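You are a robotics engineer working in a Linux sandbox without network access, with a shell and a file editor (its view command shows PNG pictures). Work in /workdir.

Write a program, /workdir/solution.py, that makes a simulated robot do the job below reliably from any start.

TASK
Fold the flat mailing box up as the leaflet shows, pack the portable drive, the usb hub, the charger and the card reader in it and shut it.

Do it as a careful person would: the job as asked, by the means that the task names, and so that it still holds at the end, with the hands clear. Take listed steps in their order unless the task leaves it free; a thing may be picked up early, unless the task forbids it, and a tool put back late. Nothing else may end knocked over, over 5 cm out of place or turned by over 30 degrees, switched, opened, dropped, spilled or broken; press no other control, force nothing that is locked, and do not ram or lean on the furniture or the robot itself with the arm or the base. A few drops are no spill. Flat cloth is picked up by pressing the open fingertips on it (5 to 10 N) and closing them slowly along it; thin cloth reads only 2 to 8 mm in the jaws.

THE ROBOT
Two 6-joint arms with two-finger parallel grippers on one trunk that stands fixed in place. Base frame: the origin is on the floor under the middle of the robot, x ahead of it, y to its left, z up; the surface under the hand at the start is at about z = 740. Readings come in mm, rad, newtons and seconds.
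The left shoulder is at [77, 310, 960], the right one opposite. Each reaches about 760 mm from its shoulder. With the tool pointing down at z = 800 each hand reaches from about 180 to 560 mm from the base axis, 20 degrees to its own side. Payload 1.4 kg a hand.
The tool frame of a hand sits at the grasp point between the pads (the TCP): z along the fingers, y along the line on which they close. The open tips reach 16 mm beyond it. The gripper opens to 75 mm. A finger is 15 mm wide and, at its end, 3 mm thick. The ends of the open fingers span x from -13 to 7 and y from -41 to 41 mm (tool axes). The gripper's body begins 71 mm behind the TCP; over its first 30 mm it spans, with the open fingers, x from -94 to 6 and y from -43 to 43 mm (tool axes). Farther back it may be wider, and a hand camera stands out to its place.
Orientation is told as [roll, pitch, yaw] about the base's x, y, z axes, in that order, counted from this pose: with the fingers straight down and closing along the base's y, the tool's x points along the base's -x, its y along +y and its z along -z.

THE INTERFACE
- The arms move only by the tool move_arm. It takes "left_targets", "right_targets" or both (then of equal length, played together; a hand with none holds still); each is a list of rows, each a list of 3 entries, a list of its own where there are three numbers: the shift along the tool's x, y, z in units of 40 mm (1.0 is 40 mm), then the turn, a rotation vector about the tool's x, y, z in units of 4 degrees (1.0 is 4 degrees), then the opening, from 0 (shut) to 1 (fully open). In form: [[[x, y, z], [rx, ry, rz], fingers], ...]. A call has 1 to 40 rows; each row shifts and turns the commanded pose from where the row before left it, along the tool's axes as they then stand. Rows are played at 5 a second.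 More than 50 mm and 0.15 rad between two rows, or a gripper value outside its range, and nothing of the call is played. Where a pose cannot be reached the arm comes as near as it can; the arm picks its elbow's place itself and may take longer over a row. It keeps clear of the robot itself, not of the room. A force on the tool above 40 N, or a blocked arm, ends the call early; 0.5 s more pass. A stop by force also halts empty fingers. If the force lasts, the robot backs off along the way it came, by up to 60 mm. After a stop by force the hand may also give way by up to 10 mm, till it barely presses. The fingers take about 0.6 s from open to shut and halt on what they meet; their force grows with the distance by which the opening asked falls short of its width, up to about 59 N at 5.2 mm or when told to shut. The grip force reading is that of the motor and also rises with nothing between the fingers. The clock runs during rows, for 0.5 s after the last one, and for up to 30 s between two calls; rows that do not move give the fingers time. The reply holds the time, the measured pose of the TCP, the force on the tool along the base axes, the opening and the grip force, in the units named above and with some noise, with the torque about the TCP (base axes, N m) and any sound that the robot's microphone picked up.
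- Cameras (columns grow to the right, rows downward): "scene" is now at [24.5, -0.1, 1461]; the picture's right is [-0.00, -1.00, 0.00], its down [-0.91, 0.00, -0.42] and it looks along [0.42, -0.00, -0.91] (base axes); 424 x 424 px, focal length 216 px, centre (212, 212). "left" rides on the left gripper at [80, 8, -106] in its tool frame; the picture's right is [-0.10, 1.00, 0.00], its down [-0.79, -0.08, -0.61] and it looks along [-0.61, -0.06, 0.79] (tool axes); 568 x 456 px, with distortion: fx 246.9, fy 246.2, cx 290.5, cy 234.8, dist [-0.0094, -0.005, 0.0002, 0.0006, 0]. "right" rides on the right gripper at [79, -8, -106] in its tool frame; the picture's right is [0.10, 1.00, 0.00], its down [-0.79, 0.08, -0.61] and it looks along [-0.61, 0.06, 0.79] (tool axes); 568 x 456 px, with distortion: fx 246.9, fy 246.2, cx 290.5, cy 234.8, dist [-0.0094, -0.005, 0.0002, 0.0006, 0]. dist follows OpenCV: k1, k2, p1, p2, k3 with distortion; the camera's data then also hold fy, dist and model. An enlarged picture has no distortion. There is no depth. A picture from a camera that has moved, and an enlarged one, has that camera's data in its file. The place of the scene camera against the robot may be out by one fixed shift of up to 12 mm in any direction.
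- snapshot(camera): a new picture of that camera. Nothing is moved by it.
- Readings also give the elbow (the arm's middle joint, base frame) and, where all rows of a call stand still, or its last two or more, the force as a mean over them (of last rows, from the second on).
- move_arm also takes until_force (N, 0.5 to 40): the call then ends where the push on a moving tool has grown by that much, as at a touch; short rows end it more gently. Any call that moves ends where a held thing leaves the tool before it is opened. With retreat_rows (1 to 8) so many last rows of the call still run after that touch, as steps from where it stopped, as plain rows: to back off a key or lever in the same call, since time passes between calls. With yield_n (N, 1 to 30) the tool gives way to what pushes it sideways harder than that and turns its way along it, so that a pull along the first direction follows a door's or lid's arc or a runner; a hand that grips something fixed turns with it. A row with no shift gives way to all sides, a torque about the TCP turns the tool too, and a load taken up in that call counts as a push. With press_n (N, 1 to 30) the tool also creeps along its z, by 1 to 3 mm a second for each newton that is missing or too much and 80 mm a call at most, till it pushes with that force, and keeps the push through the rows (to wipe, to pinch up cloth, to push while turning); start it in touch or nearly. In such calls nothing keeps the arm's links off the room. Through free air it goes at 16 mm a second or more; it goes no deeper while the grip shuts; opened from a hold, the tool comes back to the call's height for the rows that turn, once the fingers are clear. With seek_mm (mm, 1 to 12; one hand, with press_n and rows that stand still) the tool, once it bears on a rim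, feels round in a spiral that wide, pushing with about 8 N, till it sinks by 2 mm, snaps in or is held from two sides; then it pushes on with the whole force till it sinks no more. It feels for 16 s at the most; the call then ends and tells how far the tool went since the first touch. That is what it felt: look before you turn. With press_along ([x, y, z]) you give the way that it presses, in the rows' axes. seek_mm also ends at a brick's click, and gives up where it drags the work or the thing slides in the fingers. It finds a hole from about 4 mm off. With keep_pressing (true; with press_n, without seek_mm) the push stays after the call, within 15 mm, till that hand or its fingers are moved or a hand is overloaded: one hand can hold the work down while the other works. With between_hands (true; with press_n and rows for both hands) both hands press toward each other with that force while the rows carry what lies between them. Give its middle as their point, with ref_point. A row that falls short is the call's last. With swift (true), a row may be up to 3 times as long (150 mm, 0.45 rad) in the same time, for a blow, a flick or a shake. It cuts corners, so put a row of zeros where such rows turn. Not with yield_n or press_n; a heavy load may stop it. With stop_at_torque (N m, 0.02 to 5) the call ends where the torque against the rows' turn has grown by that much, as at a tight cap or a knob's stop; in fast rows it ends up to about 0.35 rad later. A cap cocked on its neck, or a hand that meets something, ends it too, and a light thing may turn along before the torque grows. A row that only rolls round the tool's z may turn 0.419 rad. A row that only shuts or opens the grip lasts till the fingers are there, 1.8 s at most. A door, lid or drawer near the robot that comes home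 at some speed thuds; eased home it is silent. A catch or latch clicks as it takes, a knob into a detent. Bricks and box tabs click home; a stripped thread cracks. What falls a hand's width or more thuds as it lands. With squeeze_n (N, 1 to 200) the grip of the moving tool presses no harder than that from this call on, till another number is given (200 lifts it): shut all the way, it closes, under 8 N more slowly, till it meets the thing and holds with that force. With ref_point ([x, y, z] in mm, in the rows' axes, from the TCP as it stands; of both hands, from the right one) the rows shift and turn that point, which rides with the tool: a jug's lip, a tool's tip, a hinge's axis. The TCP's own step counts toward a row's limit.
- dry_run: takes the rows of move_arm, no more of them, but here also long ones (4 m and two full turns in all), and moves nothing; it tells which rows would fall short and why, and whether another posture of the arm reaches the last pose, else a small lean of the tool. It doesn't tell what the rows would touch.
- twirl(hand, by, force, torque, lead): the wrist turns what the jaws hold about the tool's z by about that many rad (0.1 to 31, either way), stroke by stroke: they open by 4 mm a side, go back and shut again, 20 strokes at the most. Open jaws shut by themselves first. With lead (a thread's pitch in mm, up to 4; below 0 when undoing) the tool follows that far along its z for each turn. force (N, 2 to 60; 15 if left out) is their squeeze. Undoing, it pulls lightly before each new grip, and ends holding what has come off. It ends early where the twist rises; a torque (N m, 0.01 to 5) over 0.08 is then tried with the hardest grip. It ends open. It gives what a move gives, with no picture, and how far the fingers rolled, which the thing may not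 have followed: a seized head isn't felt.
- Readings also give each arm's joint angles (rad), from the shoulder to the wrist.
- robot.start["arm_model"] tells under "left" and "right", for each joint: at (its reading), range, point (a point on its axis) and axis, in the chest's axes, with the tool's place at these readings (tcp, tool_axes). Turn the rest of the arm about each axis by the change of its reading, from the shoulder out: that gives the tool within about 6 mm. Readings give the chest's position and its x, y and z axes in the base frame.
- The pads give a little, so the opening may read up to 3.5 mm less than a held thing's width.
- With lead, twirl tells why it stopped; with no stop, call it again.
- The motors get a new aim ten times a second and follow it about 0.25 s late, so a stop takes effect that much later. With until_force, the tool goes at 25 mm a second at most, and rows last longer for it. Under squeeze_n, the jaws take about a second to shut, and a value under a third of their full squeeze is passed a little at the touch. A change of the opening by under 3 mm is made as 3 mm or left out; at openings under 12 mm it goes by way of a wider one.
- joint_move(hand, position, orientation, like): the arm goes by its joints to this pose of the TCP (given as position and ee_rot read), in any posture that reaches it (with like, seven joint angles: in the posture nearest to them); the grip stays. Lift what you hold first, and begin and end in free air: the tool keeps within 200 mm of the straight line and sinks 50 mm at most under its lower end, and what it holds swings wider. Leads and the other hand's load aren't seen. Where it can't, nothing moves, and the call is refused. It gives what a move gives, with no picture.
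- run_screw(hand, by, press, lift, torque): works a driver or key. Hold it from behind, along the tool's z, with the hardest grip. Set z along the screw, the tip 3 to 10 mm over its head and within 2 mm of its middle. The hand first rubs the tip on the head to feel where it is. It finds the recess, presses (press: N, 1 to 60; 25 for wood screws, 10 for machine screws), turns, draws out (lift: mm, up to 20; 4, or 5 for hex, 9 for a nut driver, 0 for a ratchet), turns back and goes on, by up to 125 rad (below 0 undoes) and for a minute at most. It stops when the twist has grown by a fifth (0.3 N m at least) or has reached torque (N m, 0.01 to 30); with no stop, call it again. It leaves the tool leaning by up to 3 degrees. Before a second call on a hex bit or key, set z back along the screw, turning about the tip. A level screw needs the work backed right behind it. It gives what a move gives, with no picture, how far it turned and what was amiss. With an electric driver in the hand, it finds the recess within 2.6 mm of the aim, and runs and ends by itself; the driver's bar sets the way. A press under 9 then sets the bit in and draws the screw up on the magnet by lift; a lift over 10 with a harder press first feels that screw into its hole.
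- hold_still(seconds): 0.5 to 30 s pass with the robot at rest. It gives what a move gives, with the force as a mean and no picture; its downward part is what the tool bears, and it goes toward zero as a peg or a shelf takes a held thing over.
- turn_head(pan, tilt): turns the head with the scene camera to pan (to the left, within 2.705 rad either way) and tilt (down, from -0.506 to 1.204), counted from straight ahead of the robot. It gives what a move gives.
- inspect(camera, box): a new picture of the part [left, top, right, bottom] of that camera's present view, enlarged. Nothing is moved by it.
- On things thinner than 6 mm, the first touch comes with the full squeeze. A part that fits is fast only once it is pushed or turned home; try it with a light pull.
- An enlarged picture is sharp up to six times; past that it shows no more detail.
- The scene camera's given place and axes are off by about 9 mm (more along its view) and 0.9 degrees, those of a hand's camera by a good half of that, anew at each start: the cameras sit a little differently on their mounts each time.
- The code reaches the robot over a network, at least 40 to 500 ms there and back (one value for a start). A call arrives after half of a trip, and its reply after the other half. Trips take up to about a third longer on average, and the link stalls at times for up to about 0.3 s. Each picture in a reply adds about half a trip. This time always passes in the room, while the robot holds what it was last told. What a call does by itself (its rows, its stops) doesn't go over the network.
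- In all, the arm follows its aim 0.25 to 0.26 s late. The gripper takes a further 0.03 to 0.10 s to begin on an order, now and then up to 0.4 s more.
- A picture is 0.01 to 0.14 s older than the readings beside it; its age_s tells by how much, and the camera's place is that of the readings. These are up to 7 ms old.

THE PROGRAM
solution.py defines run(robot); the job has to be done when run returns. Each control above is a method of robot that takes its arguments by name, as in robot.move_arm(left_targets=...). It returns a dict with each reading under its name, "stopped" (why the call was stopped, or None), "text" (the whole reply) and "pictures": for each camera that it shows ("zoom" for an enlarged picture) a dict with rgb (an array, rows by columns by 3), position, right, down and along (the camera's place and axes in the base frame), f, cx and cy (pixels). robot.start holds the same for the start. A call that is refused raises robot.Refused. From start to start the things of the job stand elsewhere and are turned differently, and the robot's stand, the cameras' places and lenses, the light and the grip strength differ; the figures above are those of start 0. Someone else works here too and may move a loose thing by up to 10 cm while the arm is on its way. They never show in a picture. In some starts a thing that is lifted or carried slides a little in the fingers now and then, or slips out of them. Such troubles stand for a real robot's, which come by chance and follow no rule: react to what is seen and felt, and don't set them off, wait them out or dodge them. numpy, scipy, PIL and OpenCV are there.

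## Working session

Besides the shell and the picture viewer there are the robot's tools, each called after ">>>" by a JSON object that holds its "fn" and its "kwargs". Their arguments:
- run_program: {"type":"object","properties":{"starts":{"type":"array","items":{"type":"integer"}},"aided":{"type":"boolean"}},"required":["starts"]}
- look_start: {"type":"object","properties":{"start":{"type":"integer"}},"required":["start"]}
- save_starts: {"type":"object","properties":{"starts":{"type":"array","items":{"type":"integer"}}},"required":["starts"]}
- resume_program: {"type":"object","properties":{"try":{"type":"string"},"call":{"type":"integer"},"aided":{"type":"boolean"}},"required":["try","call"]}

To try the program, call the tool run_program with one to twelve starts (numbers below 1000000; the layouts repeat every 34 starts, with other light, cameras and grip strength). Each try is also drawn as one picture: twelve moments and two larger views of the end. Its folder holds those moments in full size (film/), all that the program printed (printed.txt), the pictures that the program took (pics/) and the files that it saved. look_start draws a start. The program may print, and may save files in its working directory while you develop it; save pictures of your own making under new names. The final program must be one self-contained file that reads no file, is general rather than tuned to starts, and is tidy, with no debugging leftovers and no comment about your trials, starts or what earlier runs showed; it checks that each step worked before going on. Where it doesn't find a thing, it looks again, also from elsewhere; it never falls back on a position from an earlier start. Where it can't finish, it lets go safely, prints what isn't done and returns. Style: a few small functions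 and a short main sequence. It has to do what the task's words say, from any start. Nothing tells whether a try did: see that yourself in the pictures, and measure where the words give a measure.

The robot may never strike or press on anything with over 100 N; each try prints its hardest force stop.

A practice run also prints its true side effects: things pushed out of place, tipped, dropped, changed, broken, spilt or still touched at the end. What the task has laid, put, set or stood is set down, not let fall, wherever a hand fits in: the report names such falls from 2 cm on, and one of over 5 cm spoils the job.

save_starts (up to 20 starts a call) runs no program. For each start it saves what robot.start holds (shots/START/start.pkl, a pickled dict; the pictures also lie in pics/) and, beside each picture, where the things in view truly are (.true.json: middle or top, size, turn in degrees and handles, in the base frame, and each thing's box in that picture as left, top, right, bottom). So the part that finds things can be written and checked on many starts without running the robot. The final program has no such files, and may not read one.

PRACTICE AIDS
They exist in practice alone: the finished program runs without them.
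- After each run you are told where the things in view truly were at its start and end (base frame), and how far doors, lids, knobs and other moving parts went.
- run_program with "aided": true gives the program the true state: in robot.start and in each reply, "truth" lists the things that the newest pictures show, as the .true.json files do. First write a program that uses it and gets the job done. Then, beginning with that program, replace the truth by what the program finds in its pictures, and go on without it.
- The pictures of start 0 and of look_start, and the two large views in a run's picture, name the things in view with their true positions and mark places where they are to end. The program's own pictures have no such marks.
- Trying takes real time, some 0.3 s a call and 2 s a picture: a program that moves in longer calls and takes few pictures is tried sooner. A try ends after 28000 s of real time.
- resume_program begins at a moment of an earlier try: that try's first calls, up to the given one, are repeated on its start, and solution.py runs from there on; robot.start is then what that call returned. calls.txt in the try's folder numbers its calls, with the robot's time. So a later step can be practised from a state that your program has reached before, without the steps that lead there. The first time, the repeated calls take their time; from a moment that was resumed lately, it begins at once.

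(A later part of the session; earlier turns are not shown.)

```bash
cd /workdir; cat src/e_calibrate.py src/f_hold.py
```

```text
# ------------------------------------------------------------------------------------ calibration
# The flat blank is a pattern of known shape. The scene camera and both hand cameras are matched to
# its outline, which ties the arms, the cameras and the table together.

def find_blank(view):
    """Search the whole table for the flat blank: how well it fits, and its place."""
    x, y = np.meshgrid(np.arange(0, 950, 4), np.arange(-550, 550, 4), indexing='ij')
    cards = np.float32(sample(card_map(view), view.project(np.dstack([x, y, 0 * x + TABLE])), -1) / 2)
    found, disc = [], np.ones((11, 11), np.uint8)
    for yaw in range(-60, 61, 2):
        outline = (np.array(mirrored(BLANK)) @ rot(UP, yaw)[:2, :2].T)[:, ::-1] / 4 + 85
        mask = cv2.fillPoly(np.zeros((171, 171), np.uint8), [np.int32(np.round(outline))], 1)
        inner, outer = mask - cv2.erode(mask, disc), cv2.dilate(mask, disc) - mask
        pattern = np.float32((mask / mask.sum() + inner / inner.sum()) / 2 - outer / outer.sum())
        scores = cv2.filter2D(cards, -1, pattern, borderType=cv2.BORDER_CONSTANT)
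        best = np.unravel_index(scores.argmax(), scores.shape)
        found.append((scores[best], x[best], y[best], yaw))
    return max(found)[0], vec(*max(found)[1:])


def find_edges(view, pixels, normals, reach):
    """How far along each normal the card ends, and how clear that edge is."""
    steps = np.arange(-reach - 4, reach + 4.01, 0.5)
    lines, across = pixels[:, None] + normals[:, None] * steps[:, None], normals[:, None, ::-1] * [1, -1]
    hue = np.mean([sample(view.colour[..., 0], lines + across * k) for k in (-1.5, 0, 1.5)], 0)
    drop = convolve1d(np.nan_to_num(hue), np.r_[-np.ones(6), 0, np.ones(6)] / 6, axis=1)
    light = sample(view.light, lines, 0)
    even = minimum_filter1d(light, 15) > np.maximum(0.6 * maximum_filter1d(light, 15), 45)
    drop = np.where(even & (abs(steps) <= reach) & (drop < 0.2), drop, 0)
    best = np.clip(np.argmax(drop * (1 - 0.3 * (steps / reach) ** 2), 1), 1, len(steps) - 2)
    before, peak, after = (drop[np.arange(len(pixels)), best + k] for k in (-1, 0, 1))
    between = np.clip((before - after) / 2 / np.minimum(before - 2 * peak + after, -1e-9), -1, 1)
    return steps[best] + 0.5 * between * ((before > 0) & (after > 0)), peak


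@dataclass
class Edges:
    """Points of the blank's outline, the pixels where a view shows them and the edge's normals there."""
    view: View
    points: np.ndarray
    pixels: np.ndarray
    normals: np.ndarray

    def misses(self, camera, points=None):
        shown = self.view.project(self.points if points is None else points, camera)
        return ((shown - self.pixels) * self.normals).sum(1)

    def only(self, keep):
        return Edges(self.view, self.points[keep], self.pixels[keep], self.normals[keep])


def match_blank(view, place, reaches):
    """Move a view's camera till the blank's outline lies on the picture's edges; give those edges."""
    points, outward = blank_outline(place)
    (at, axes), change = view.camera, np.zeros(6)

    def camera(change):
        return at + change[:3], rot(change[3:], 0.3) @ axes

    for reach in reaches:
        pixels = view.project(points)
        normals = (view.project(points + np.cross(UP, outward)) - pixels)[:, ::-1] * [1, -1]
        normals /= np.linalg.norm(normals, axis=1)[:, None] + 1e-9
        normals *= np.sign(((view.project(points + outward) - pixels) * normals).sum(1))[:, None]
        offsets, clearness = find_edges(view, pixels, normals, reach)
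        edges = Edges(view, points, pixels + normals * offsets[:, None], normals).only(clearness > 0.055)
        change = least_squares(lambda x: np.r_[edges.misses(camera(x)), x / 30], change,
                               loss='cauchy', f_scale=max(0.7, reach / 5)).x
        view.camera = camera(change)
    near = abs(edges.misses(view.camera)) < 1.2
    return edges.only(near) if near.sum() > max(90, 0.8 * len(near)) else None


def point_camera(view, place):
    """Turn a view's camera, by up to 13 degrees, till the blank's outline lies near the card's edges."""
    points, outward = (part[::3] for part in blank_outline(place))
    lit = cv2.erode(view.light, np.ones((5, 5))) > 50
    hue = np.where(lit, cv2.GaussianBlur(view.colour[..., 0], (0, 0), 2), np.nan)

    def score(camera):
        inner, outer = (sample(hue, view.project(points + k * outward, camera)) for k in (-9, 9))
        return np.where(inner - outer < 0.2, np.clip(inner - outer, -0.05, 0.1), 0).sum()

    turns = itertools.product(np.arange(-13, 13.1, 1.3), np.arange(-13, 13.1, 1.3), range(-9, 10, 3))
    view.camera = max(((view.camera[0], view.camera[1] @ rot(turn)) for turn in turns), key=score)


def finger_end(side):
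    return vec(6, 38.6 * side, 16)


def find_fingertip(view, mount, side):
    """The pixel where an open finger ends in its own camera's picture, or nan."""
    guess, root = (view.project(finger_end(side) + vec(0, 2.2 * side, -24) * k, mount) for k in (0, 1))
    along = (guess - root) / norm(guess - root)
    across = vec(-along[1], along[0])
    s, t = np.meshgrid(np.arange(-45, 28, 0.25), np.arange(-30, 30, 0.25), indexing='ij')
    red = cv2.GaussianBlur(np.float32(view.picture['rgb'][..., 0]), (0, 0), 0.5)
    patch = sample(red, guess + s[..., None] * along + t[..., None] * across)
    dark, bright = np.percentile(patch[:40], 15), np.median(patch[-100:])
    labels = cv2.connectedComponents(np.uint8(patch < (dark + bright) / 2))[1]
    finger = labels == np.bincount(labels[0], minlength=2)[1:].argmax() + 1
    width = finger.sum(1)
    end = np.nonzero(width >= 8)[0].max(initial=0)
    if bright < 1.7 * dark or not 40 <= end <= len(width) - 8 or width[end - 20] > 50 or width[end - 39] > 70:
        return vec(np.nan, np.nan)
    rows = slice(end - 14, end - 4)
    return guess + along * s[end, 0] + across * t[rows][finger[rows]].mean()


def fit_arm(arm, sights):
    """Find the errors of an arm that explain what its camera saw: the blank, and its own fingertips."""
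    view, loads = sights[0][1].view, [arm.load(joints) for joints, _, _ in sights]
    tips = [tips for _, _, tips in sights if np.isfinite(tips).all()]

    def misses(errors):
        parts = [errors / ERROR_SIZE]
        for (joints, edges, _), load in zip(sights, loads):
            parts.append(edges.misses(arm.true_camera(joints, errors, load)) * 4.5 / len(edges.points) ** 0.5)
        if tips:
            ends = view.project(np.array([finger_end(side) for side in HANDS]), arm.true_mount(errors))
            parts.append((ends - np.median(tips, 0)).ravel() / 0.15)
        return np.concatenate(parts)

    fit = least_squares(misses, arm.errors, x_scale=ERROR_SIZE, max_nfev=12)
    arm.errors = fit.x
    return np.sqrt(2 * fit.cost / len(sights))


def viewing_poses(arm, place, chance):
    """Joint angles of varied poses over the table from which the hand's camera sees much of the blank."""
    points, poses = blank_outline(place)[0], []
    while len(poses) < 22:
        p = chance.uniform((290, -120, TABLE + 85), (500, 120, TABLE + 140))
        yaw, pitch, roll = chance.uniform((-110, -25, -30), (110, 30, 30))
        axes = tool(0, pitch, yaw - 30 * arm.side) @ rot(U, roll)
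        camera = p + axes @ arm.mount[0]
        x, y, z = ((points - camera) @ axes @ arm.mount[1]).T
        in_sight = np.sum((abs(x) < z) & (y < 0.25 * z) & (y > -0.85 * z))
        if (in_sight >= (170 if poses else 220) and camera[0] > 220 and (p + axes @ WRIST)[0] < 560
                and arm.can(Aim(p, axes, 75, at=np.zeros(3)), 0.2)):
            poses.append(arm.joints(p, axes))
    return poses[:1] + sorted(poses[1:], key=lambda joints: joints[5])


def calibrate_arm(rig, side, chance):
    arm, sights = rig.arms[side], []
    arm.errors = np.zeros(len(ERROR_SIZE))
    for joints in viewing_poses(arm, rig.box.place, chance):
        rig.swing_joints({side: (joints, 75)})
        rig.reply = rig.robot.hold_still(seconds=0.5)
        view = rig.hand_view(side)
        if len(sights) < 2:
            point_camera(view, rig.box.place)
        edges = match_blank(view, rig.box.place, (20, 12, 6, 3))
        if edges:
            sights.append((rig.joints(side), edges, [find_fingertip(view, arm.mount, k) for k in HANDS]))
            if len(sights) < 5:
                fit_arm(arm, sights)
    return len(sights) >= 14 and fit_arm(arm, sights) < 12


def locate_blank(rig):
    """Find the blank with the scene camera, turning the head if it has to."""
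    for pan, tilt in ((0, 1.0), (0, 1.1), (0.2, 1.0), (-0.2, 1.0)):
        rig.robot.turn_head(pan=pan, tilt=tilt)
        score, place = find_blank(rig.scene_view())
        view, rig.box = rig.scene_view(blank_outline(place)[0]), Box(place)
        rig.box.fit(view)
        at, axes = view.camera
        if score > 0.4 and match_blank(view, rig.box.place, (10, 6, 3)):
            rig.scene_fix = view.camera[0] - at, view.camera[1] @ axes.T
            return
    raise GiveUp('finding the flat box')


def calibrate(rig):
    """Calibrate the scene camera and each arm; an arm is done again if the blank moved meanwhile."""
    locate_blank(rig)
    rig.look()
    chance = np.random.default_rng(2)
    for side in HANDS:
        for _ in range(3):
            before, good = rig.box.place, calibrate_arm(rig, side, chance)
            rig.look()
            if good and norm(rig.box.place - before) < 2:
                break
        else:
            raise GiveUp(f'calibrating the {HANDS[side]} arm')
    middles = {arm: arm.joints(vec(360, 0, TABLE + 40), DOWN) for arm in rig.arms.values()}
    shift = np.mean([arm.chain(j)[0] - arm.true_pose(j)[0] for arm, j in middles.items()], 0) * [1, 1, 0]
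    for arm in rig.arms.values():
        arm.errors[6:9] += shift
    rig.scene_fix = rig.scene_fix[0] + shift, rig.scene_fix[1]
    rig.box.place = rig.box.place + shift


# ------------------------------------------------------------------------------------ holding the box

SIDE_WALL = 101.6
RIM = 46.3


def leaning(side, lean, pitch, turn=0):
    """Axes of a hand that leans out to its own side, for a box that is turned by -turn."""
    return rot(UP, turn) @ tool(side * lean, pitch)


def reach_over(rig, side, point, force, lean, pitch, turn=0):
    """Bring the shut fingers over a point, leaning more if need be; give the aim that presses on it."""
    tilts = [leaning(side, lean + more, pitch - more, turn) for more in range(0, 21, 2)]
    corners = [TIP + np.clip(-10 * axes[2], -1, 1) * [7, 2.5, 0] for axes in tilts]
    aim = rig.first_reachable(side, [Aim(point, axes, 0, -force * UP, at) for axes, at in zip(tilts, corners)])
    rig.swing({side: aim.but(p=(*aim.p[:2], 75), F=NO_FORCE)})
    return aim


def hold_down(rig, side, *how):
    aim = reach_over(rig, side, *how)
    rig.move(side, aim.but(p=aim.p + 9 * UP, F=NO_FORCE))
    rig.move(side, aim.but(F=NO_FORCE), aim, step=10, force_step=4)


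def lift_off(rig, side):
    rig.move(side, dict(F=NO_FORCE), vec(*rig.aim(side).p[:2], 80), force_step=5)


def come_down(rig, side, aim, height=50):
    rig.swing({side: aim.shifted(height * UP)})
    rig.move(side, aim, slack=10)


def touch_table(rig, side, aim, slide):
    """Set the shut fingers on the table and draw them a little along it; tell the height felt."""
    come_down(rig, side, aim.shifted(10 * UP), 60)
    rig.move(side, aim.but(p=aim.p + slide / 6, F=-4 * UP), aim.p + slide, step=8)
    return rig.tip(side)[2]


def wall_axes(side, angle):
    """The way up a side wall, and the way square to it into the box."""
    c, s = cos_sin(angle)
    return vec(0, side * c, s), vec(0, -side * s, c)


def side_grip(side, u=0, angle=84):
    return Aim(vec(u, side * SIDE_WALL, CARD / 2) + 22 * wall_axes(side, angle)[0], leaning(side, 90 - angle, -8), 38)


FRONT_GRIP = Aim((-68, -15, 28), tool(-24, yaw=90), 34)


def grip_wall(rig, side, aim, force=0):
    come_down(rig, side, aim)
    rig.move(side, dict(g=0))
    if not 1 < rig.opening(side) < 12:
        raise Trouble('the fingers missed the wall')
    rig.move(side, dict(F=-force * UP))


def release_wall(rig, side):
    rig.move(side, dict(F=NO_FORCE), *[dict(g=30)] * 3, rig.aim(side).p + 55 * UP)


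def way_between(places):
    """Places of the box in small steps."""
    counts = [int(max(norm((b - a)[:2]) / 12, abs(b - a)[2] / 4.5)) + 2 for a, b in zip(places, places[1:])]
    return np.concatenate([np.linspace(a, b, n)[1:] for a, b, n in zip(places, places[1:], counts)])


def slide_box(rig, *goals):
    """Take the box by a wall that stands and slide it over the table."""
    way = way_between([rig.box.place, *map(np.array, goals)])
    grips = [(RIGHT, FRONT_GRIP)] if is_rolled(rig.box) else []
    grips += [(side, side_grip(side, u)) for u in (0, -30, 30) for side in HANDS if side_is_up(rig.box, side)]
    for side, grip in grips:
        if rig.can(side, grip, grip.shifted(50 * UP)) and all(rig.arms[side].can(grip.out_of(x)) for x in way):
            grip_wall(rig, side, grip)
            rig.play({side: rig.arms[side].commands([grip.but(g=0).out_of(place) for place in way])})
            rig.box.place = way[-1]
            release_wall(rig, side)
            return
    raise Trouble('no hand can slide the box')
```

```bash
cd /workdir; cat src/g_tray.py
```

```text
# ------------------------------------------------------------------------------------ steps 2 to 6
# Card springs back by about half of what it is folded, so every crease is folded well past its goal.

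def side_is_up(box, side):
    return box.folds['side', side] > 68


def pry_side(rig, side, height):
    """Push on a flat side wall's cut edge and lift it by friction, so that a finger fits under it."""
    inward, held = -side * V, rig.aim(-side).F

    def edge(angle, push, lift):
        up, normal = wall_axes(side, angle)
        return dict(p=vec(0, side * SIDE_WALL, height) + 45 * up, F=lift * normal - push * up)

    rig.move_both({side: [edge(0, 13, -3)], -side: [dict(F=held - 6.5 * inward)]}, force_step=2)
    rig.move(side, edge(0, 13, 0), edge(10, 13, 3), *[edge(angle, 13, 5) for angle in (20, 30, 40, 48)],
             step=1.5, force_step=1, slack=99)
    rig.move_both({side: [edge(35, 3, 1), dict(p=(0, side * 155, 20), F=NO_FORCE)], -side: [dict(F=held)]},
                  step=8, force_step=3)


def fold_side(rig, side):
    """One hand holds the base down; the other gets under the side wall and folds it right over."""
    def under(angle, force, radius=36, inwards=0):
        up, normal = wall_axes(side, angle)
        return dict(p=vec(0, side * (SIDE_WALL + 2 * up[2]), CARD / 2 - 3 * normal[2]) + radius * up,
                    F=force * normal - inwards * up)

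    hold_down(rig, -side, (0, -side * 58, CARD), 22, 15, -10)
    height = touch_table(rig, side, side_finger(side), -side * 8 * V)
    if rig.box.folds['side', side] < 20:
        pry_side(rig, side, height)
    rig.move(side, dict(p=(0, side * 153, height + 2), R=leaning(side, 30, 0), F=NO_FORCE),
             dict(p=(0, side * 145, height + 2), F=-side * 3 * V), step=6)
    rig.move(side, under(20, 4, 41, 4), under(30, 4, 40, 4), under(45, 5, 38, 2), under(60, 5),
             dict(under(70, 4), R=leaning(side, 20, 0)), step=5)
    rig.move(side, *[under(angle, 4) for angle in range(80, 131, 10)], under(140, 8), under(150, 15),
             under(164, 22), step=8)
    rig.move(side, under(130, 2), under(110, 0), (0, side * 110, 70), step=12, force_step=4)
    lift_off(rig, -side)
    rig.box.folds |= {('side', side): 83, ('front ear', side): -36, ('back ear', side): -36}


def side_finger(side):
    return Aim((0, side * 155, 0), leaning(side, -2, 0), at=(0, -2 * side, 16))


def turn_ear(rig, side, end, start, flipped=False):
    """Take an ear between the nearly shut fingers and turn it as far as the wrist goes; tell where it rests."""
    up, inward = wall_axes(side, 82)
    axis, crease = np.cross(end * U, inward), vec(68.2 * end, side * SIDE_WALL, CARD / 2) + 26 * up
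    radius, pitch = (35, -18) if flipped else (35, -10) if end > 0 else (47, 0)

    def fork(angle, opening, force=0, ahead=0):
        axes = tool(side * 8, pitch * np.clip((110 - angle) / 70, 0, 1), 180 * flipped)
        return Aim(crease + rot(axis, angle) @ U * end * radius + inward * np.clip(angle / 10 - 10, 0, 5),
                   rot(axis, angle + ahead) @ axes, opening, force * rot(axis, angle) @ inward, (3, 0, 16))

    def loose(angle, opening):
        return rig.first_reachable(side, (fork(angle, opening, 0, ahead) for ahead in range(0, 33, 3)), 45)

    come_down(rig, side, loose(start, 36 if flipped else 48), 45)
    angles = [angle for angle in np.arange(start + 25, 161, 5) if rig.can(side, fork(angle, 6, 1.5))]
    if not angles:
        raise Trouble('the wrist cannot turn the ear')
    rig.move(side, loose(start + 5, 24), loose(start + 12, 12), loose(start + 20, 6), turn=7)
    rig.move(side, *[fork(angle, 6, 1.5) for angle in angles], turn=7)
    rest = 0.57 * (angles[-1] - 10)
    rig.move(side, *[loose(angle, 6) for angle in np.linspace(angles[-1], rest, 6)], dict(g=30),
             loose(rest, 30).shifted(45 * UP), turn=8)
    return rest


def pinch_back_ear(rig, side):
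    """Pinch a back ear flat against its side wall."""
    up, inward = wall_axes(side, 85)

    def jaws(angle, outside, shut=False):
        c, s = cos_sin(angle)
        gap = 34 * s + outside + CARD
        return Aim(vec(68.2 + 34 * c, side * SIDE_WALL, CARD / 2) + 24 * up + inward * (gap / 2 - outside - 1.3),
                   leaning(side, 5, -8), 0 if shut else gap, at=(6.5, 0, 16))

    come_down(rig, side, jaws(55, 12), 40)
    rig.move(side, jaws(70, 10), jaws(90, 8), jaws(110, 5), jaws(130, 2), jaws(145, 0), jaws(160, 0),
             *[jaws(175, 0, True)] * 4, step=8)
    rig.move(side, jaws(160, 2), jaws(145, 3), *[jaws(angle, 4) for angle in (130, 110, 90, 75)], step=10)
    rig.move(side, rig.aim(side).p + 45 * UP)


def ear_is_in(box, name, side):
    return box.folds[name, side] > 70


def fold_ears(rig, side):
    """One hand holds the box by its wall; the other folds the ears of the opposite wall in."""
    folds = rig.box.folds
    grip_wall(rig, -side, side_grip(-side, 10), 3)
    if not ear_is_in(rig.box, 'back ear', side):
        if folds['back ear', side] < 60:
            turn_ear(rig, side, 1, max(folds['back ear', side] - 5, -22))
        pinch_back_ear(rig, side)
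        folds['back ear', side] = 90
    if not ear_is_in(rig.box, 'front ear', side):
        if folds['front ear', side] < 28:
            folds['front ear', side] = turn_ear(rig, side, -1, max(folds['front ear', side] - 5, -22))
        folds['front ear', side] = turn_ear(rig, side, -1, folds['front ear', side], flipped=True)
    release_wall(rig, -side)


def on_flap(end, first, second, radius, v=0, hinge=48):
    """A point of the front (-1) or back (1) panels, bent at the base and at a second crease; the normal there."""
    (c1, s1), (c2, s2), beyond = cos_sin(first), cos_sin(first + second), radius - hinge
    return vec(end * (71.6 + hinge * c1 + beyond * c2), v, CARD / 2 + hinge * s1 + beyond * s2), vec(-end * s2, 0, c2)


def raise_front(rig):
    """Push sideways on the front panels' cut edge and lift them by friction till the wall is upright."""
    def edge(front, top, push, lift=0, out=0):
        point, normal = on_flap(-1, front, top, 80, -97 - out)
        return dict(p=point + (height + contact - CARD / 2) * UP, F=push * V + lift * normal)

    hold_down(rig, LEFT, (0, 33, CARD), 24, 22, 3)
    held = rig.aim(LEFT).F
    height = touch_table(rig, RIGHT, Aim((-151.6, -106, 0), leaning(RIGHT, 8, 7), at=(0, 2, 16)), 5 * V)
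    contact = max(0, -1.5 - height)
    first = dict(edge(0, 0, 12, -3), at=(0, 2, 16 - contact))
    rig.move_both({RIGHT: [first], LEFT: [dict(F=held - 6 * V)]}, force_step=2)
    rig.move(RIGHT, edge(10, 0, 12, 3.5), step=2.5, force_step=0.7)
    for front, top in ((25, 0), (40, 0), (55, 3), (70, 6), (83, 10)):
        rig.move(RIGHT, edge(front, top, 12 + top / 20, 3.5 + top / 18), step=5, force_step=0.7, slack=120)
        if rig.tip(RIGHT)[1] > -77:
            break
    back = [edge(0.8 * front, 5, 6, 1), edge(0.6 * front, 4, 0, 0, 3), edge(0.6 * front, 4, 0, 0, 18)]
    rig.move_both({RIGHT: back, LEFT: [dict(F=held)]}, step=10, force_step=3)
    lift_off(rig, RIGHT)
    lift_off(rig, LEFT)
    rig.box.folds['front'] = 45


def is_rolled(box):
    return box.folds['front'] > 72 and box.folds['top'] + box.folds['inner'] > 150


def on_inner_wall(front, bend, opening, force=NO_FORCE):
    point, normal = on_flap(-1, front, bend, 87, -70)
    return Aim(point - 2.8 * normal, tool(yaw=90), opening, force, (0, -opening / 2 - 1.5, 16))


def lead_inner_wall(rig, most):
    """Lead the inner wall round the top of the front wall, unless that takes over so many N."""
    top, force, goal = vec(-69, -70, RIM), 4, None
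    for _ in range(20):
        u, _, z = rig.tip(RIGHT) - top
        angle = (np.degrees(np.arctan2(u, z)) + 90) % 360 - 90
        rig.box.folds |= dict(front=52, top=min(angle / 2, 40), inner=max(angle - 85, 0))
        if goal:
            force = np.clip(force + (goal - angle - 3) * 0.2, 4, 12)
        if angle > 142 or (angle < 100 and force > most):
            break
        goal = angle + 12
        c, s = cos_sin(goal)
        c2, s2 = cos_sin(max(angle + 6 + np.interp(angle, [60, 110], [8, 0]), 45))
        radius = np.interp(goal, [90, 130, 175], [37, 36, 34])
        rig.move(RIGHT, dict(p=top + radius * vec(s, 0, c), F=force * vec(c2, 0, -s2)), step=4)
    return angle > 142


def roll_inner_wall(rig):
    """With open jaws astride the front wall, roll the inner wall into the box.

    Where the ears get pushed in and prop it up, the hand eases off so that they spring back.
    """
    folds = rig.box.folds
    front, bend = min(folds['front'], 55), min(folds['top'] + folds['inner'], 40)
    come_down(rig, RIGHT, on_inner_wall(front, bend, 0).shifted(-16 * U), 40)
    rig.move(RIGHT, on_inner_wall(front + 10, bend, 0, U), step=6)
    for most in (7, 9, 11, 12):
        rig.move(RIGHT, on_inner_wall(76, bend + 5, 30, (2, 0, -bend / 30)),
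                 on_inner_wall(86, bend + 12, 50, (2.5, 0, -0.5 - bend / 16)), step=6)
        if lead_inner_wall(rig, most):
            return
        bend = folds['top'] + folds['inner']
        rig.move(RIGHT, on_inner_wall(84, bend + 15, 50, (1.5, 0, -2)), on_inner_wall(62, bend, 30), step=8)
    raise Trouble('the inner wall does not come down')


def squeeze_double_wall(rig):
    rig.move(RIGHT, dict(p=(-46, -70, 7), F=(-2.5, 0, -5)), dict(p=(-46, -70, 6), F=(-5, 0, 0)), step=3)
    for opening in (40, 32):
        rig.move(RIGHT, dict(p=(-46, -70, 6), g=opening, at=(0, -opening / 2 - 1.5, 16)), step=3)
    for _ in range(3):
        middle = -73 + min(rig.opening(RIGHT), 24) / 2
        rig.move(RIGHT, dict(p=(middle, -70, 7), g=0, at=TIP, F=NO_FORCE), step=3, squeeze_n=200)


def roll_front(rig):
    """One hand rolls the inner wall over and squeezes it upright; the other presses till its tabs click."""
    rig.clicks = 0
    hold_down(rig, LEFT, (42, 12, CARD), 24, 27, 0)
    roll_inner_wall(rig)
    squeeze_double_wall(rig)
    rig.move(LEFT, dict(F=NO_FORCE), (30, 58, 12), (22, 110, 80), force_step=5)
    hold_down(rig, LEFT, (-67, 70, RIM + 4), 28, 15, 5)
    for tries, squeeze in enumerate((20, 12, 8) + (200, 20, 12, 8, 4) * 2):
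        if tries < 3 or rig.clicks < 2:
            rig.move(RIGHT, dict(F=-5 * UP), dict(F=-15 * UP), squeeze_n=squeeze)
    rig.move_both({RIGHT: [dict(F=NO_FORCE)], LEFT: [dict(F=NO_FORCE), (-67, 90, 90)]}, force_step=5)
    rig.park(LEFT)
    rig.move(RIGHT, *[dict(g=19)] * 3, squeeze_n=200)
    rig.move(RIGHT, *[dict(g=45 if rig.clicks else 75)] * 3, rig.aim(RIGHT).p + 70 * UP)
    if rig.clicks:
        walls = ['front', 'top', 'inner', *itertools.product(('side', 'front ear'), HANDS)]
        rig.box.folds |= dict.fromkeys(walls, 90)


def raise_back(rig):
    """One hand tips the tray, so that a finger of the other gets under the lid and lifts the back wall."""
    axes = leaning(RIGHT, 45, -5)

    def under(angle, force, behind):
        point, normal = on_flap(1, angle, min(angle / 3, 6), 105, -110, 45)
        return Aim(point - behind * normal, axes, 0, force * normal)

    grip_wall(rig, LEFT, side_grip(LEFT, -30, 90))
    grip = rig.aim(LEFT)
    rig.move(LEFT, dict(p=grip.p + 34 * UP, F=0.6 * UP))
    come_down(rig, RIGHT, BACK_FINGER, 60)
    rig.move(RIGHT, BACK_FINGER.shifted(38 * V), step=10)
    rig.move_both({LEFT: [grip, dict(F=-8 * UP)], RIGHT: [under(8, 1.5, 0)]}, step=6)
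    rig.move(RIGHT, *[under(angle, 2.4, np.interp(angle, [0, 45, 90], [18, 16, 8]))
                      for angle in range(17, 99, 9)], step=10)
    rig.move(RIGHT, under(80, 1.5, 16), under(60, 0.5, 16), under(45, 0, 16), under(32, 0, 16),
             under(32, 0, 16).shifted(-48 * V), step=15)
    release_wall(rig, LEFT)
    rig.box.folds |= dict(back=38, lid=2)


BACK_FINGER = Aim((176.6, -150, 8), leaning(RIGHT, 45, -5))
```

```bash
cd /workdir; cat src/i_lid.py src/j_main.py; cat harness.py; cat solution.py; cat build.sh
```

```text
# ------------------------------------------------------------------------------------ steps 7 and 8

LID_HINGE = vec(71.6, 0, 46.6)


def lay_lid_back(rig):
    """Hold the tray by its front wall and press the lid down, so that its flaps can be folded on the table."""
    def on_lid(angle, force, above=0):
        point, normal = on_flap(1, angle, 0, 115, -70)
        return Aim(point + (CARD / 2 + above) * normal, leaning(RIGHT, 15, -25), 0, -force * normal)

    now = rig.box.folds['back'] + 0.6 * rig.box.folds['lid']
    hold_down(rig, LEFT, (-68, 60, RIM + 1), 8, 20, 3)
    rig.swing({RIGHT: on_lid(now + 15, 0, 20)})
    rig.move(RIGHT, *[on_lid(angle, np.clip((now + 3 - angle) / 6, 0, 2.5)) for angle in np.arange(now + 6, 9, -10)],
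             on_lid(4, 3), step=10)
    rig.move(RIGHT, on_lid(10, 0), on_lid(25, 0), on_lid(40, 0), step=15, force_step=4)
    lift_off(rig, LEFT)
    rig.box.folds |= dict(back=13, lid=0)


def sweep(rig, side, crease, inward, radius, axes, force, end):
    """Drive the fingertips round a crease from outside, with as much force as the card turns out to need."""
    goal = None
    for _ in range(18):
        off = rig.tip(side) - 0.8 * rig.aim(side).F * [1, 1, 0] - crease
        angle, distance = np.degrees(np.arctan2(off[2], -off @ inward)), np.hypot(off[2], off @ inward)
        if angle > end - 3:
            return
        if goal:
            force = np.clip(force + (goal - angle - 4) * 0.1, 3.5, 14)
        goal = min(angle + 18, end + 1)
        (c, s), (c2, s2) = cos_sin(goal), cos_sin(max(angle + 9, 45))
        push = force * (s2 * inward + c2 * UP) + np.clip((radius - distance) * 0.3, -2, 2) * (s2 * UP - c2 * inward)
        rig.move(side, dict(p=crease + radius * (s * UP - c * inward) + 0.8 * push * [1, 1, 0], F=push, R=axes(goal)),
                 step=6, force_step=4, slack=40)
    raise Trouble('the flap does not fold')


def fold_flap(rig, side, name, crease, holder, pitch, force, end, turn=0):
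    """Slip a finger under a flap of the lid, press the lid on the table and sweep the flap up and over."""
    inward, folded = rot(UP, turn) @ V * -side, rig.box.folds[name] > 20

    def axes(angle):
        return leaning(side, np.interp(angle, [40, 110], [45, 25]), pitch, turn)

    hold = reach_over(rig, -side, *holder, turn)
    beside = Aim(crease - 49 * inward + 8 * UP, axes(0), at=(3, 0, 16))
    come_down(rig, side, beside.shifted(12 * UP))
    rig.move(side, beside, beside.p + 19 * inward, step=8)
    rig.move(-side, hold.but(p=hold.p + 30 * UP, F=NO_FORCE))
    rig.move_both({-side: [hold.but(F=-3 * UP)], side: [dict(F=(0.7 * inward + 1.5 * UP) * (not folded))]},
                  step=5, force_step=4)
    rig.move_both({-side: [hold], side: [dict(F=(2 * inward + 3 * UP) * (not folded))]}, force_step=4)
    crease = crease + inward * np.clip((rig.tip(-side) - hold.p) @ inward * 0.7, -5, 5)
    if folded:
        c, s = cos_sin(min(rig.box.folds[name], end) - 12)
        rig.move(side, dict(p=crease + 27 * (s * UP - c * inward), F=1.5 * inward + UP), step=6)
    sweep(rig, side, crease + UP * CARD / 2, inward, 27.5, axes, force - 1.5 * folded, end)
    if end > 110:
        rig.move(side, dict(p=crease + 27 * inward + 7 * UP, F=-22 * UP), step=4, force_step=3)
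        away = [dict(p=crease + 23 * inward + 18 * UP, F=-3 * UP), dict(p=crease + 8 * inward + 32 * UP, F=NO_FORCE),
                crease - 8 * inward + 70 * UP]
    else:
        away = [dict(p=crease - 22 * inward + 20 * UP, F=NO_FORCE), crease - 45 * inward + 22 * UP,
                crease - 55 * inward + 70 * UP]
    rig.move(side, *away, step=12, force_step=5)
    lift_off(rig, -side)
    rig.box.folds[name] = 0.6 * (160 if end > 110 else end)


def fold_wing(rig, side):
    fold_flap(rig, side, ('wing', side), vec(190, 97 * side, 0), ((180, -45 * side, 2), 15, 20, -28), -16, 6, 140)


def fold_tuck(rig):
    """The tuck is folded only half way: its spring is what later holds the lid shut."""
    fold_flap(rig, RIGHT, 'tuck', vec(251, 0, 0), ((183, 0, 2), 21, 35, -5), -5, 7.5, 80, turn=90)


def behind_lid(angle, force, behind=0, radius=118, lean=45):
    """The right fingertips on the lid's outer face; the angle counts the back wall's fold and the lid's."""
    back = np.interp(angle, [0, 20, 98], [0, 14, 90])
    point, normal = on_flap(1, back, angle - back, 45.3 + radius, 0, 45.3)
    return Aim(point - (CARD / 2 + behind) * normal, leaning(RIGHT, lean, -5, 90), 0, force * normal, (3, 0, 16))


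def astride_tuck(slope, tuck, share=1):
    """One left finger on the lid, which slopes up by so much, and the other on the tuck."""
    (c, s), (c2, s2) = cos_sin(slope), cos_sin(tuck)
    along, down = vec(-c, 0, s), vec(-s, 0, -c)
    along_tuck, outward = c2 * along + s2 * down, s2 * along - c2 * down
    on_lid = LID_HINGE + 115 * along - 1.3 * down
    across = LID_HINGE + 134 * along + 27 * along_tuck + 1.3 * outward - on_lid
    push = share * 7.4 * np.clip((tuck - 52) / 50, 0, 1)
    force = share * max(0.3, (0.28 - push * (0.027 + 0.134 * c2)) / 0.115) * down - push * outward
    y = across / norm(across)
    z = y * y[2] - UP
    axes = np.c_[np.cross(y, z) / norm(z), y, z / norm(z)]
    return Aim(on_lid + 0.8 * force * [1, 1, 0], axes, norm(across) - 1.5, force, (0, -norm(across) / 2 - 0.75, 16))


def behind_back_wall(force, out=0, height=35):
    return Aim((73 + out - 0.8 * force, 0, height), leaning(RIGHT, 30, -5, 90), 0, -force * U, (0, 2.5, 16))


def swing_lid_over(rig):
    """The left hand holds the front wall down while the right brings the lid over the tray."""
    now = max(0, rig.box.folds['back'] + rig.box.folds['lid'] - 20)
    hold_down(rig, LEFT, (-68, 0, RIM + 1), 10, 35, -5, 90)
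    beyond, under = (behind_lid(now, 0, -8 * (now < 5), radius) for radius in (179, 111))
    come_down(rig, RIGHT, beyond, 70)
    rig.move(RIGHT, under, step=15)
    rig.move(RIGHT, *[behind_lid(angle, np.interp(angle, [85, 100], [2, 2.8]), np.interp(angle, [0, 45, 70], [10, 5, 0]))
                      for angle in np.arange(now + 20, 121, 10)], behind_lid(120, 2.8), step=12)
    rig.move(RIGHT, behind_lid(130, 3, 0, 105, 40), behind_lid(140, 3.6, 0, 85, 40), behind_lid(150, 4, 0, 72, 40), step=8)
    rig.move(LEFT, dict(F=NO_FORCE), dict(p=(-105, 0, 64), at=TIP), (-125, 0, 125), force_step=5)


def shut_lid(rig):
    """The left hand takes the lid over and steers the tuck in, while the right keeps the box from sliding."""
    swing_lid_over(rig)
    over = astride_tuck(30, 50, 0)
    rig.move(LEFT, over.shifted(20 * UP), over.shifted(4 * UP))
    rig.move_both({LEFT: [astride_tuck(29, 52, 0.5), astride_tuck(28, 54)],
                   RIGHT: [behind_lid(150, 2, 0, 72, 40), behind_lid(150, 0, 10, 72, 40)]})
    rig.move(RIGHT, (50, 0, 110), behind_back_wall(0, 15, 70), behind_back_wall(0, 8))
    ease = np.zeros(3)
    for slope, tuck in ((27, 65), (25, 78), (23, 90), (22, 101), (19, 101), (16, 101), (13, 97), (10, 92)):
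        aim = astride_tuck(slope, tuck)
        rig.move_both({LEFT: [aim.but(F=aim.F + ease)], RIGHT: [behind_back_wall(aim.F[0] + ease[0])]},
                      step=4, force_step=1)
        lag = {side: rig.aim(side).p - rig.tip(side) for side in HANDS}
        ease = np.clip(ease + vec(0.15 * (lag[LEFT] - lag[RIGHT])[0], 0, 0.1 * lag[LEFT][2]), -2, 2)
    slack = aim.but(p=aim.p - 0.8 * aim.F * [1, 1, 0], F=-1.5 * UP)
    rig.move_both({LEFT: [slack], RIGHT: [behind_back_wall(0, 3)]}, step=4, force_step=2)
    rig.move(RIGHT, behind_back_wall(0, 15, 70), behind_lid(168, 0, 10, 85, 30), behind_lid(170, 3, 0, 85, 30))
    rig.move(LEFT, dict(F=NO_FORCE), slack.p + vec(-40, 0, 20), (-150, 0, 120))
    rig.move(RIGHT, behind_lid(175, 6, 0, 85, 30), behind_lid(180, 8, 0, 85, 30), dict(F=-12 * UP), step=6)
    lift_off(rig, RIGHT)
    rig.box.folds |= dict(back=88, lid=92, tuck=85)


# ------------------------------------------------------------------------------------ the job

ROOMY, TURNING, TURNED = vec(345, -10, 0), vec(345, 25, -45), vec(380, 60, -90)


def ensure(rig, what, is_done, act, unknown=(), tries=3):
    """Do a step and look at its result; do it again if it did not work."""
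    for _ in range(tries):
        if is_done():
            return
        try:
            act()
        except Trouble as trouble:
            print(f'{what}: {trouble}')
            rig.let_go()
        rig.look(*unknown)
    if not is_done():
        raise GiveUp(what)


def keep_at(rig, *way):
    def is_there():
        return norm((rig.box.place - way[-1])[:2]) < 12 and abs(rig.box.place[2] - way[-1][2]) < 5
    ensure(rig, 'sliding the box into place', is_there, lambda: slide_box(rig, *way))


def fold_tray(rig, first, place):
    box, folds = rig.box, rig.box.folds
    for side in (first, -first):
        ears = [('front ear', side), ('back ear', side)]
        ensure(rig, 'folding the side walls up', lambda: side_is_up(box, side), lambda: fold_side(rig, side),
               [('side', side), *ears])
        keep_at(rig, place)
    for side in HANDS:
        ears = [('front ear', side), ('back ear', side)]
        ensure(rig, 'folding the ears in', lambda: all(ear_is_in(box, *ear) for ear in ears),
               lambda: fold_ears(rig, side), [*ears, ('side', side)])
        keep_at(rig, place)
    ensure(rig, 'folding the front wall up', lambda: folds['front'] > 36, lambda: raise_front(rig), ['front'])
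    keep_at(rig, place)
    ensure(rig, 'rolling the inner wall over', lambda: is_rolled(box), lambda: roll_front(rig), ['front'])
    ensure(rig, 'folding the back wall up', lambda: folds['back'] > 28, lambda: raise_back(rig), ['back', 'lid'])


def shut_box(rig):
    folds = rig.box.folds
    keep_at(rig, ROOMY)
    ensure(rig, 'laying the lid back', lambda: folds['back'] < 22, lambda: lay_lid_back(rig), ['back', 'lid'])
    for side in HANDS:
        ensure(rig, 'folding the lid wings', lambda: folds['wing', side] > 86, lambda: fold_wing(rig, side),
               [('wing', side), 'back'])
    keep_at(rig, TURNING, TURNED)
    ensure(rig, 'folding the tuck flap', lambda: folds['tuck'] > 36, lambda: fold_tuck(rig), ['tuck', 'back'])
    ensure(rig, 'shutting the lid', lambda: folds['back'] + folds['lid'] > 167, lambda: shut_lid(rig),
           ['back', 'lid'])
"""development only: wraps sol.py with printing and saved states"""
import sys,pickle,copy,time,glob,traceback,inspect
sys.path.insert(0,'/workdir')
import numpy as np, sol, coll
from sol import *
np.set_printoptions(precision=1,suppress=True,linewidth=200)
N={'front wall':'front','wall top':'top','inner wall':'inner','back wall':'back','lid':'lid','lid flap':'tuck'}
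for s,n in HANDS.items(): N.update({f'{n} side':('side',s),f'{n} front ear':('front ear',s),f'{n} back ear':('back ear',s),f'{n} lid wing':('wing',s)})
SHORT={v:''.join(w[0] for w in k.split()).upper() for k,v in N.items()}
FROM=['']; DRY=[]; STATES={}; LOOKS=[]; VERBOSE=[1]; OUT=[]; LAST={}
def truth_of(r):
    T={t['name'].replace('flat mailing box ',''):t for t in r.get('truth',[])}
    folds={N[n]:t['now'] for n,t in T.items() if n in N and 'now' in t}; t=T.get('flat mailing box')
    return folds,(None if t is None else vec(t['centre'][0],t['centre'][1],(t['yaw']+270)%360-180)),T
def changes(r):
    folds,place,T=truth_of(r); out=[f'{SHORT[k]}={v:.0f}' for k,v in folds.items() if abs(LAST.get(k,0)-v)>1.5]
    LAST.update({k:v for k,v in folds.items() if abs(LAST.get(k,0)-v)>1.5})
    if place is not None and (norm(place-LAST.get('place',0))>1.5 or T['flat mailing box']['tilt']):
        LAST['place']=place; out.append(f"@{place[0]:.0f},{place[1]:.0f},{place[2]:.0f}"+(f" tilt{T['flat mailing box']['tilt']}" if T['flat mailing box']['tilt'] else ''))
    for n in ('portable drive','usb hub','charger','card reader'):
        if n in T:
            p=vec(*T[n]['centre'],T[n]['yaw'])
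            if norm(p-LAST.get(n,0))>2.5: LAST[n]=p; out.append(f"{n.split()[-1][:3]}:{p[0]:.0f},{p[1]:.0f},{p[2]-740:.0f},y{p[3]:.0f}"+(f",t{T[n]['tilt']}" if T[n]['tilt'] else ''))
    return ' '.join(out)
def caller():
    fr=[f for f in inspect.stack(0) if f.filename.endswith(('sol.py','solution.py')) and f.function not in('play','move','move_both','swing','swing_joints','<lambda>','<dictcomp>','<listcomp>')]
    return f'{fr[0].function}:{fr[0].lineno}' if fr else '?'
class Spy:
    def __init__(s,robot): s.robot=robot; s.n=0; s.last=robot.start; s.Refused=robot.Refused; s.start=robot.start
    def __getattr__(s,name):
        def call(**k):
            r=getattr(s.robot,name)(**k); s.n+=1; s.last=s.last|r; return r
        return call
_play=Rig.play
def way_gap(rig,poses):
    P={h:[e for _,e in rig.arms[h].rows(poses[h])] if h in poses else [rig.arms[h].told] for h in HANDS}
    if min(norm(a[0]-b[0]) for a in P[LEFT] for b in P[RIGHT])>330: return 99
    return min(coll.gap(*[rig.arms[h].joints(*P[h][min(i,len(P[h])-1)][:2]) for h in HANDS]) for i in range(max(map(len,P.values()))))
def play(rig,poses,**k):
    wg=way_gap(rig,poses) if DRY else 99
    try: _play(rig,poses,**k)
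    except Trouble as e: print('   TROUBLE in play:',e); raise
    finally:
        r=rig.reply; who=caller(); gap=min(wg,coll.gap(rig.joints(LEFT),rig.joints(RIGHT)))
        extra=[l for l in r['text'].split('\n') if not l.startswith(('left_','right_','t:','chest','head','stops so far')) and 'joints allow' not in l]
        free=who.startswith(('park','calibrate')) or inspect.stack(0)[1].function=='swing_joints'
        ch=changes(r)
        if VERBOSE[0] and not free or extra or gap<30 or ch and VERBOSE[0]:
            s=f'{rig.robot.n} {who}'
            for h in ([] if free else poses):
                F=frame(rig.box.place)[1].T@r[HANDS[h]+'_wrist_force']
                s+=f" {HANDS[h][0]}{np.round(rig.tip(h)).astype(int)} lag{np.round(rig.aim(h).p-rig.tip(h)).astype(int)} F{np.round(F).astype(int)}"+(f' o{rig.opening(h):.1f}' if rig.opening(h)>0.5 else '')
            print(' '.join(s.split()).replace('[ ','['),ch,f'GAP{gap:.0f}' if gap<35 else '',*extra)
Rig.play=play
def keep(rig):
    STATES[round(rig.robot.last['t'],1)]=copy.deepcopy({k:v for k,v in rig.__dict__.items() if k not in('robot','reply','scene')}|{'cam':rig.scene.camera,'pic':{k:v for k,v in rig.scene.picture.items()}})
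_fit=Box.fit
def fit(box,view,unknown=(),moved=False):
    prior=copy.deepcopy(box); t=time.time(); q=_fit(box,view,unknown,moved); r=RIG[0].robot.last
    folds,place,T=truth_of(r); LOOKS.append(dict(pic=view.picture,camera=view.camera,prior=prior,unknown=unknown,moved=moved,folds=folds,place=place,T=T))
    print(f"{RIG[0].robot.n} t{r['t']:.0f} LOOK q{q:.2f} {box.place} true-{'' if place is None else place-box.place}",' '.join(f"{SHORT[k]}={box.folds[k]:.0f}({folds.get(k,np.nan):.0f})" for k in unknown),f'{time.time()-t:.1f}s')
    return q
Box.fit=fit
_look=Rig.look
def look(rig,*a,**k):
    v=_look(rig,*a,**k); keep(rig); return v
Rig.look=look
RIG=[None]
def begin(robot):
    rig=RIG[0]=Rig.__new__(Rig); spy=Spy(robot); t=round(robot.start['t'],1)
    if t<1: rig.__init__(spy); return rig
    for f in sorted(glob.glob(f'/workdir/runs/{FROM[0]}*/rigs.pkl'))[::-1]:
        S=pickle.load(open(f,'rb'))
        for k,st in sorted(S.items(),key=lambda x:abs(x[0]-t)):
            if abs(k-t)<2.5 and all(norm(st['arms'][h].told[0]-vec(*robot.start[HANDS[h]+'_position']))<25 for h in HANDS):
                print('state from',f,k); rig.__dict__.update(st); rig.robot=spy; rig.reply=robot.start; rig.scene=View(st['pic']); rig.scene.camera=st['cam']; return rig
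    raise RuntimeError('no state')
def drive(robot,plan):
    import io,contextlib
    buf=io.StringIO()
    with contextlib.redirect_stdout(buf): drive_(robot,plan)
    open('trace.txt','w').write(buf.getvalue())
    print('\n'.join(l[:200] for l in buf.getvalue().split('\n') if l and (not l[0].isdigit() or 'heard' in l or 'leant' in l)))
def drive_(robot,plan):
    rig=begin(robot); t0=time.time()
    try: plan(rig)
    except Exception as e: print('ENDED',repr(e),[(f.name,f.lineno) for f in traceback.extract_tb(e.__traceback__)][1:])
    finally:
        print(f"end t={rig.robot.last['t']:.0f} calls={rig.robot.n} real={time.time()-t0:.0f} cpu={time.process_time():.0f}")
        pickle.dump(STATES,open('rigs.pkl','wb')); pickle.dump(LOOKS,open('looks.pkl','wb'))
import sys; sys.path.insert(0,'/workdir')
from harness import *
FROM[0]='068'
def plan(rig):
    rig.box.folds|=dict(front=52,top=40,inner=60); rig.box.place=vec(364,-55,3)
    rig.look('front')
    roll_front(rig)
    rig.look('front')
def run(robot): drive(robot,plan)
#!/bin/bash
cd /workdir; cat src/[a-z]_*.py > sol.py; python3 -m pyflakes sol.py 2>/dev/null; wc -l sol.py
```

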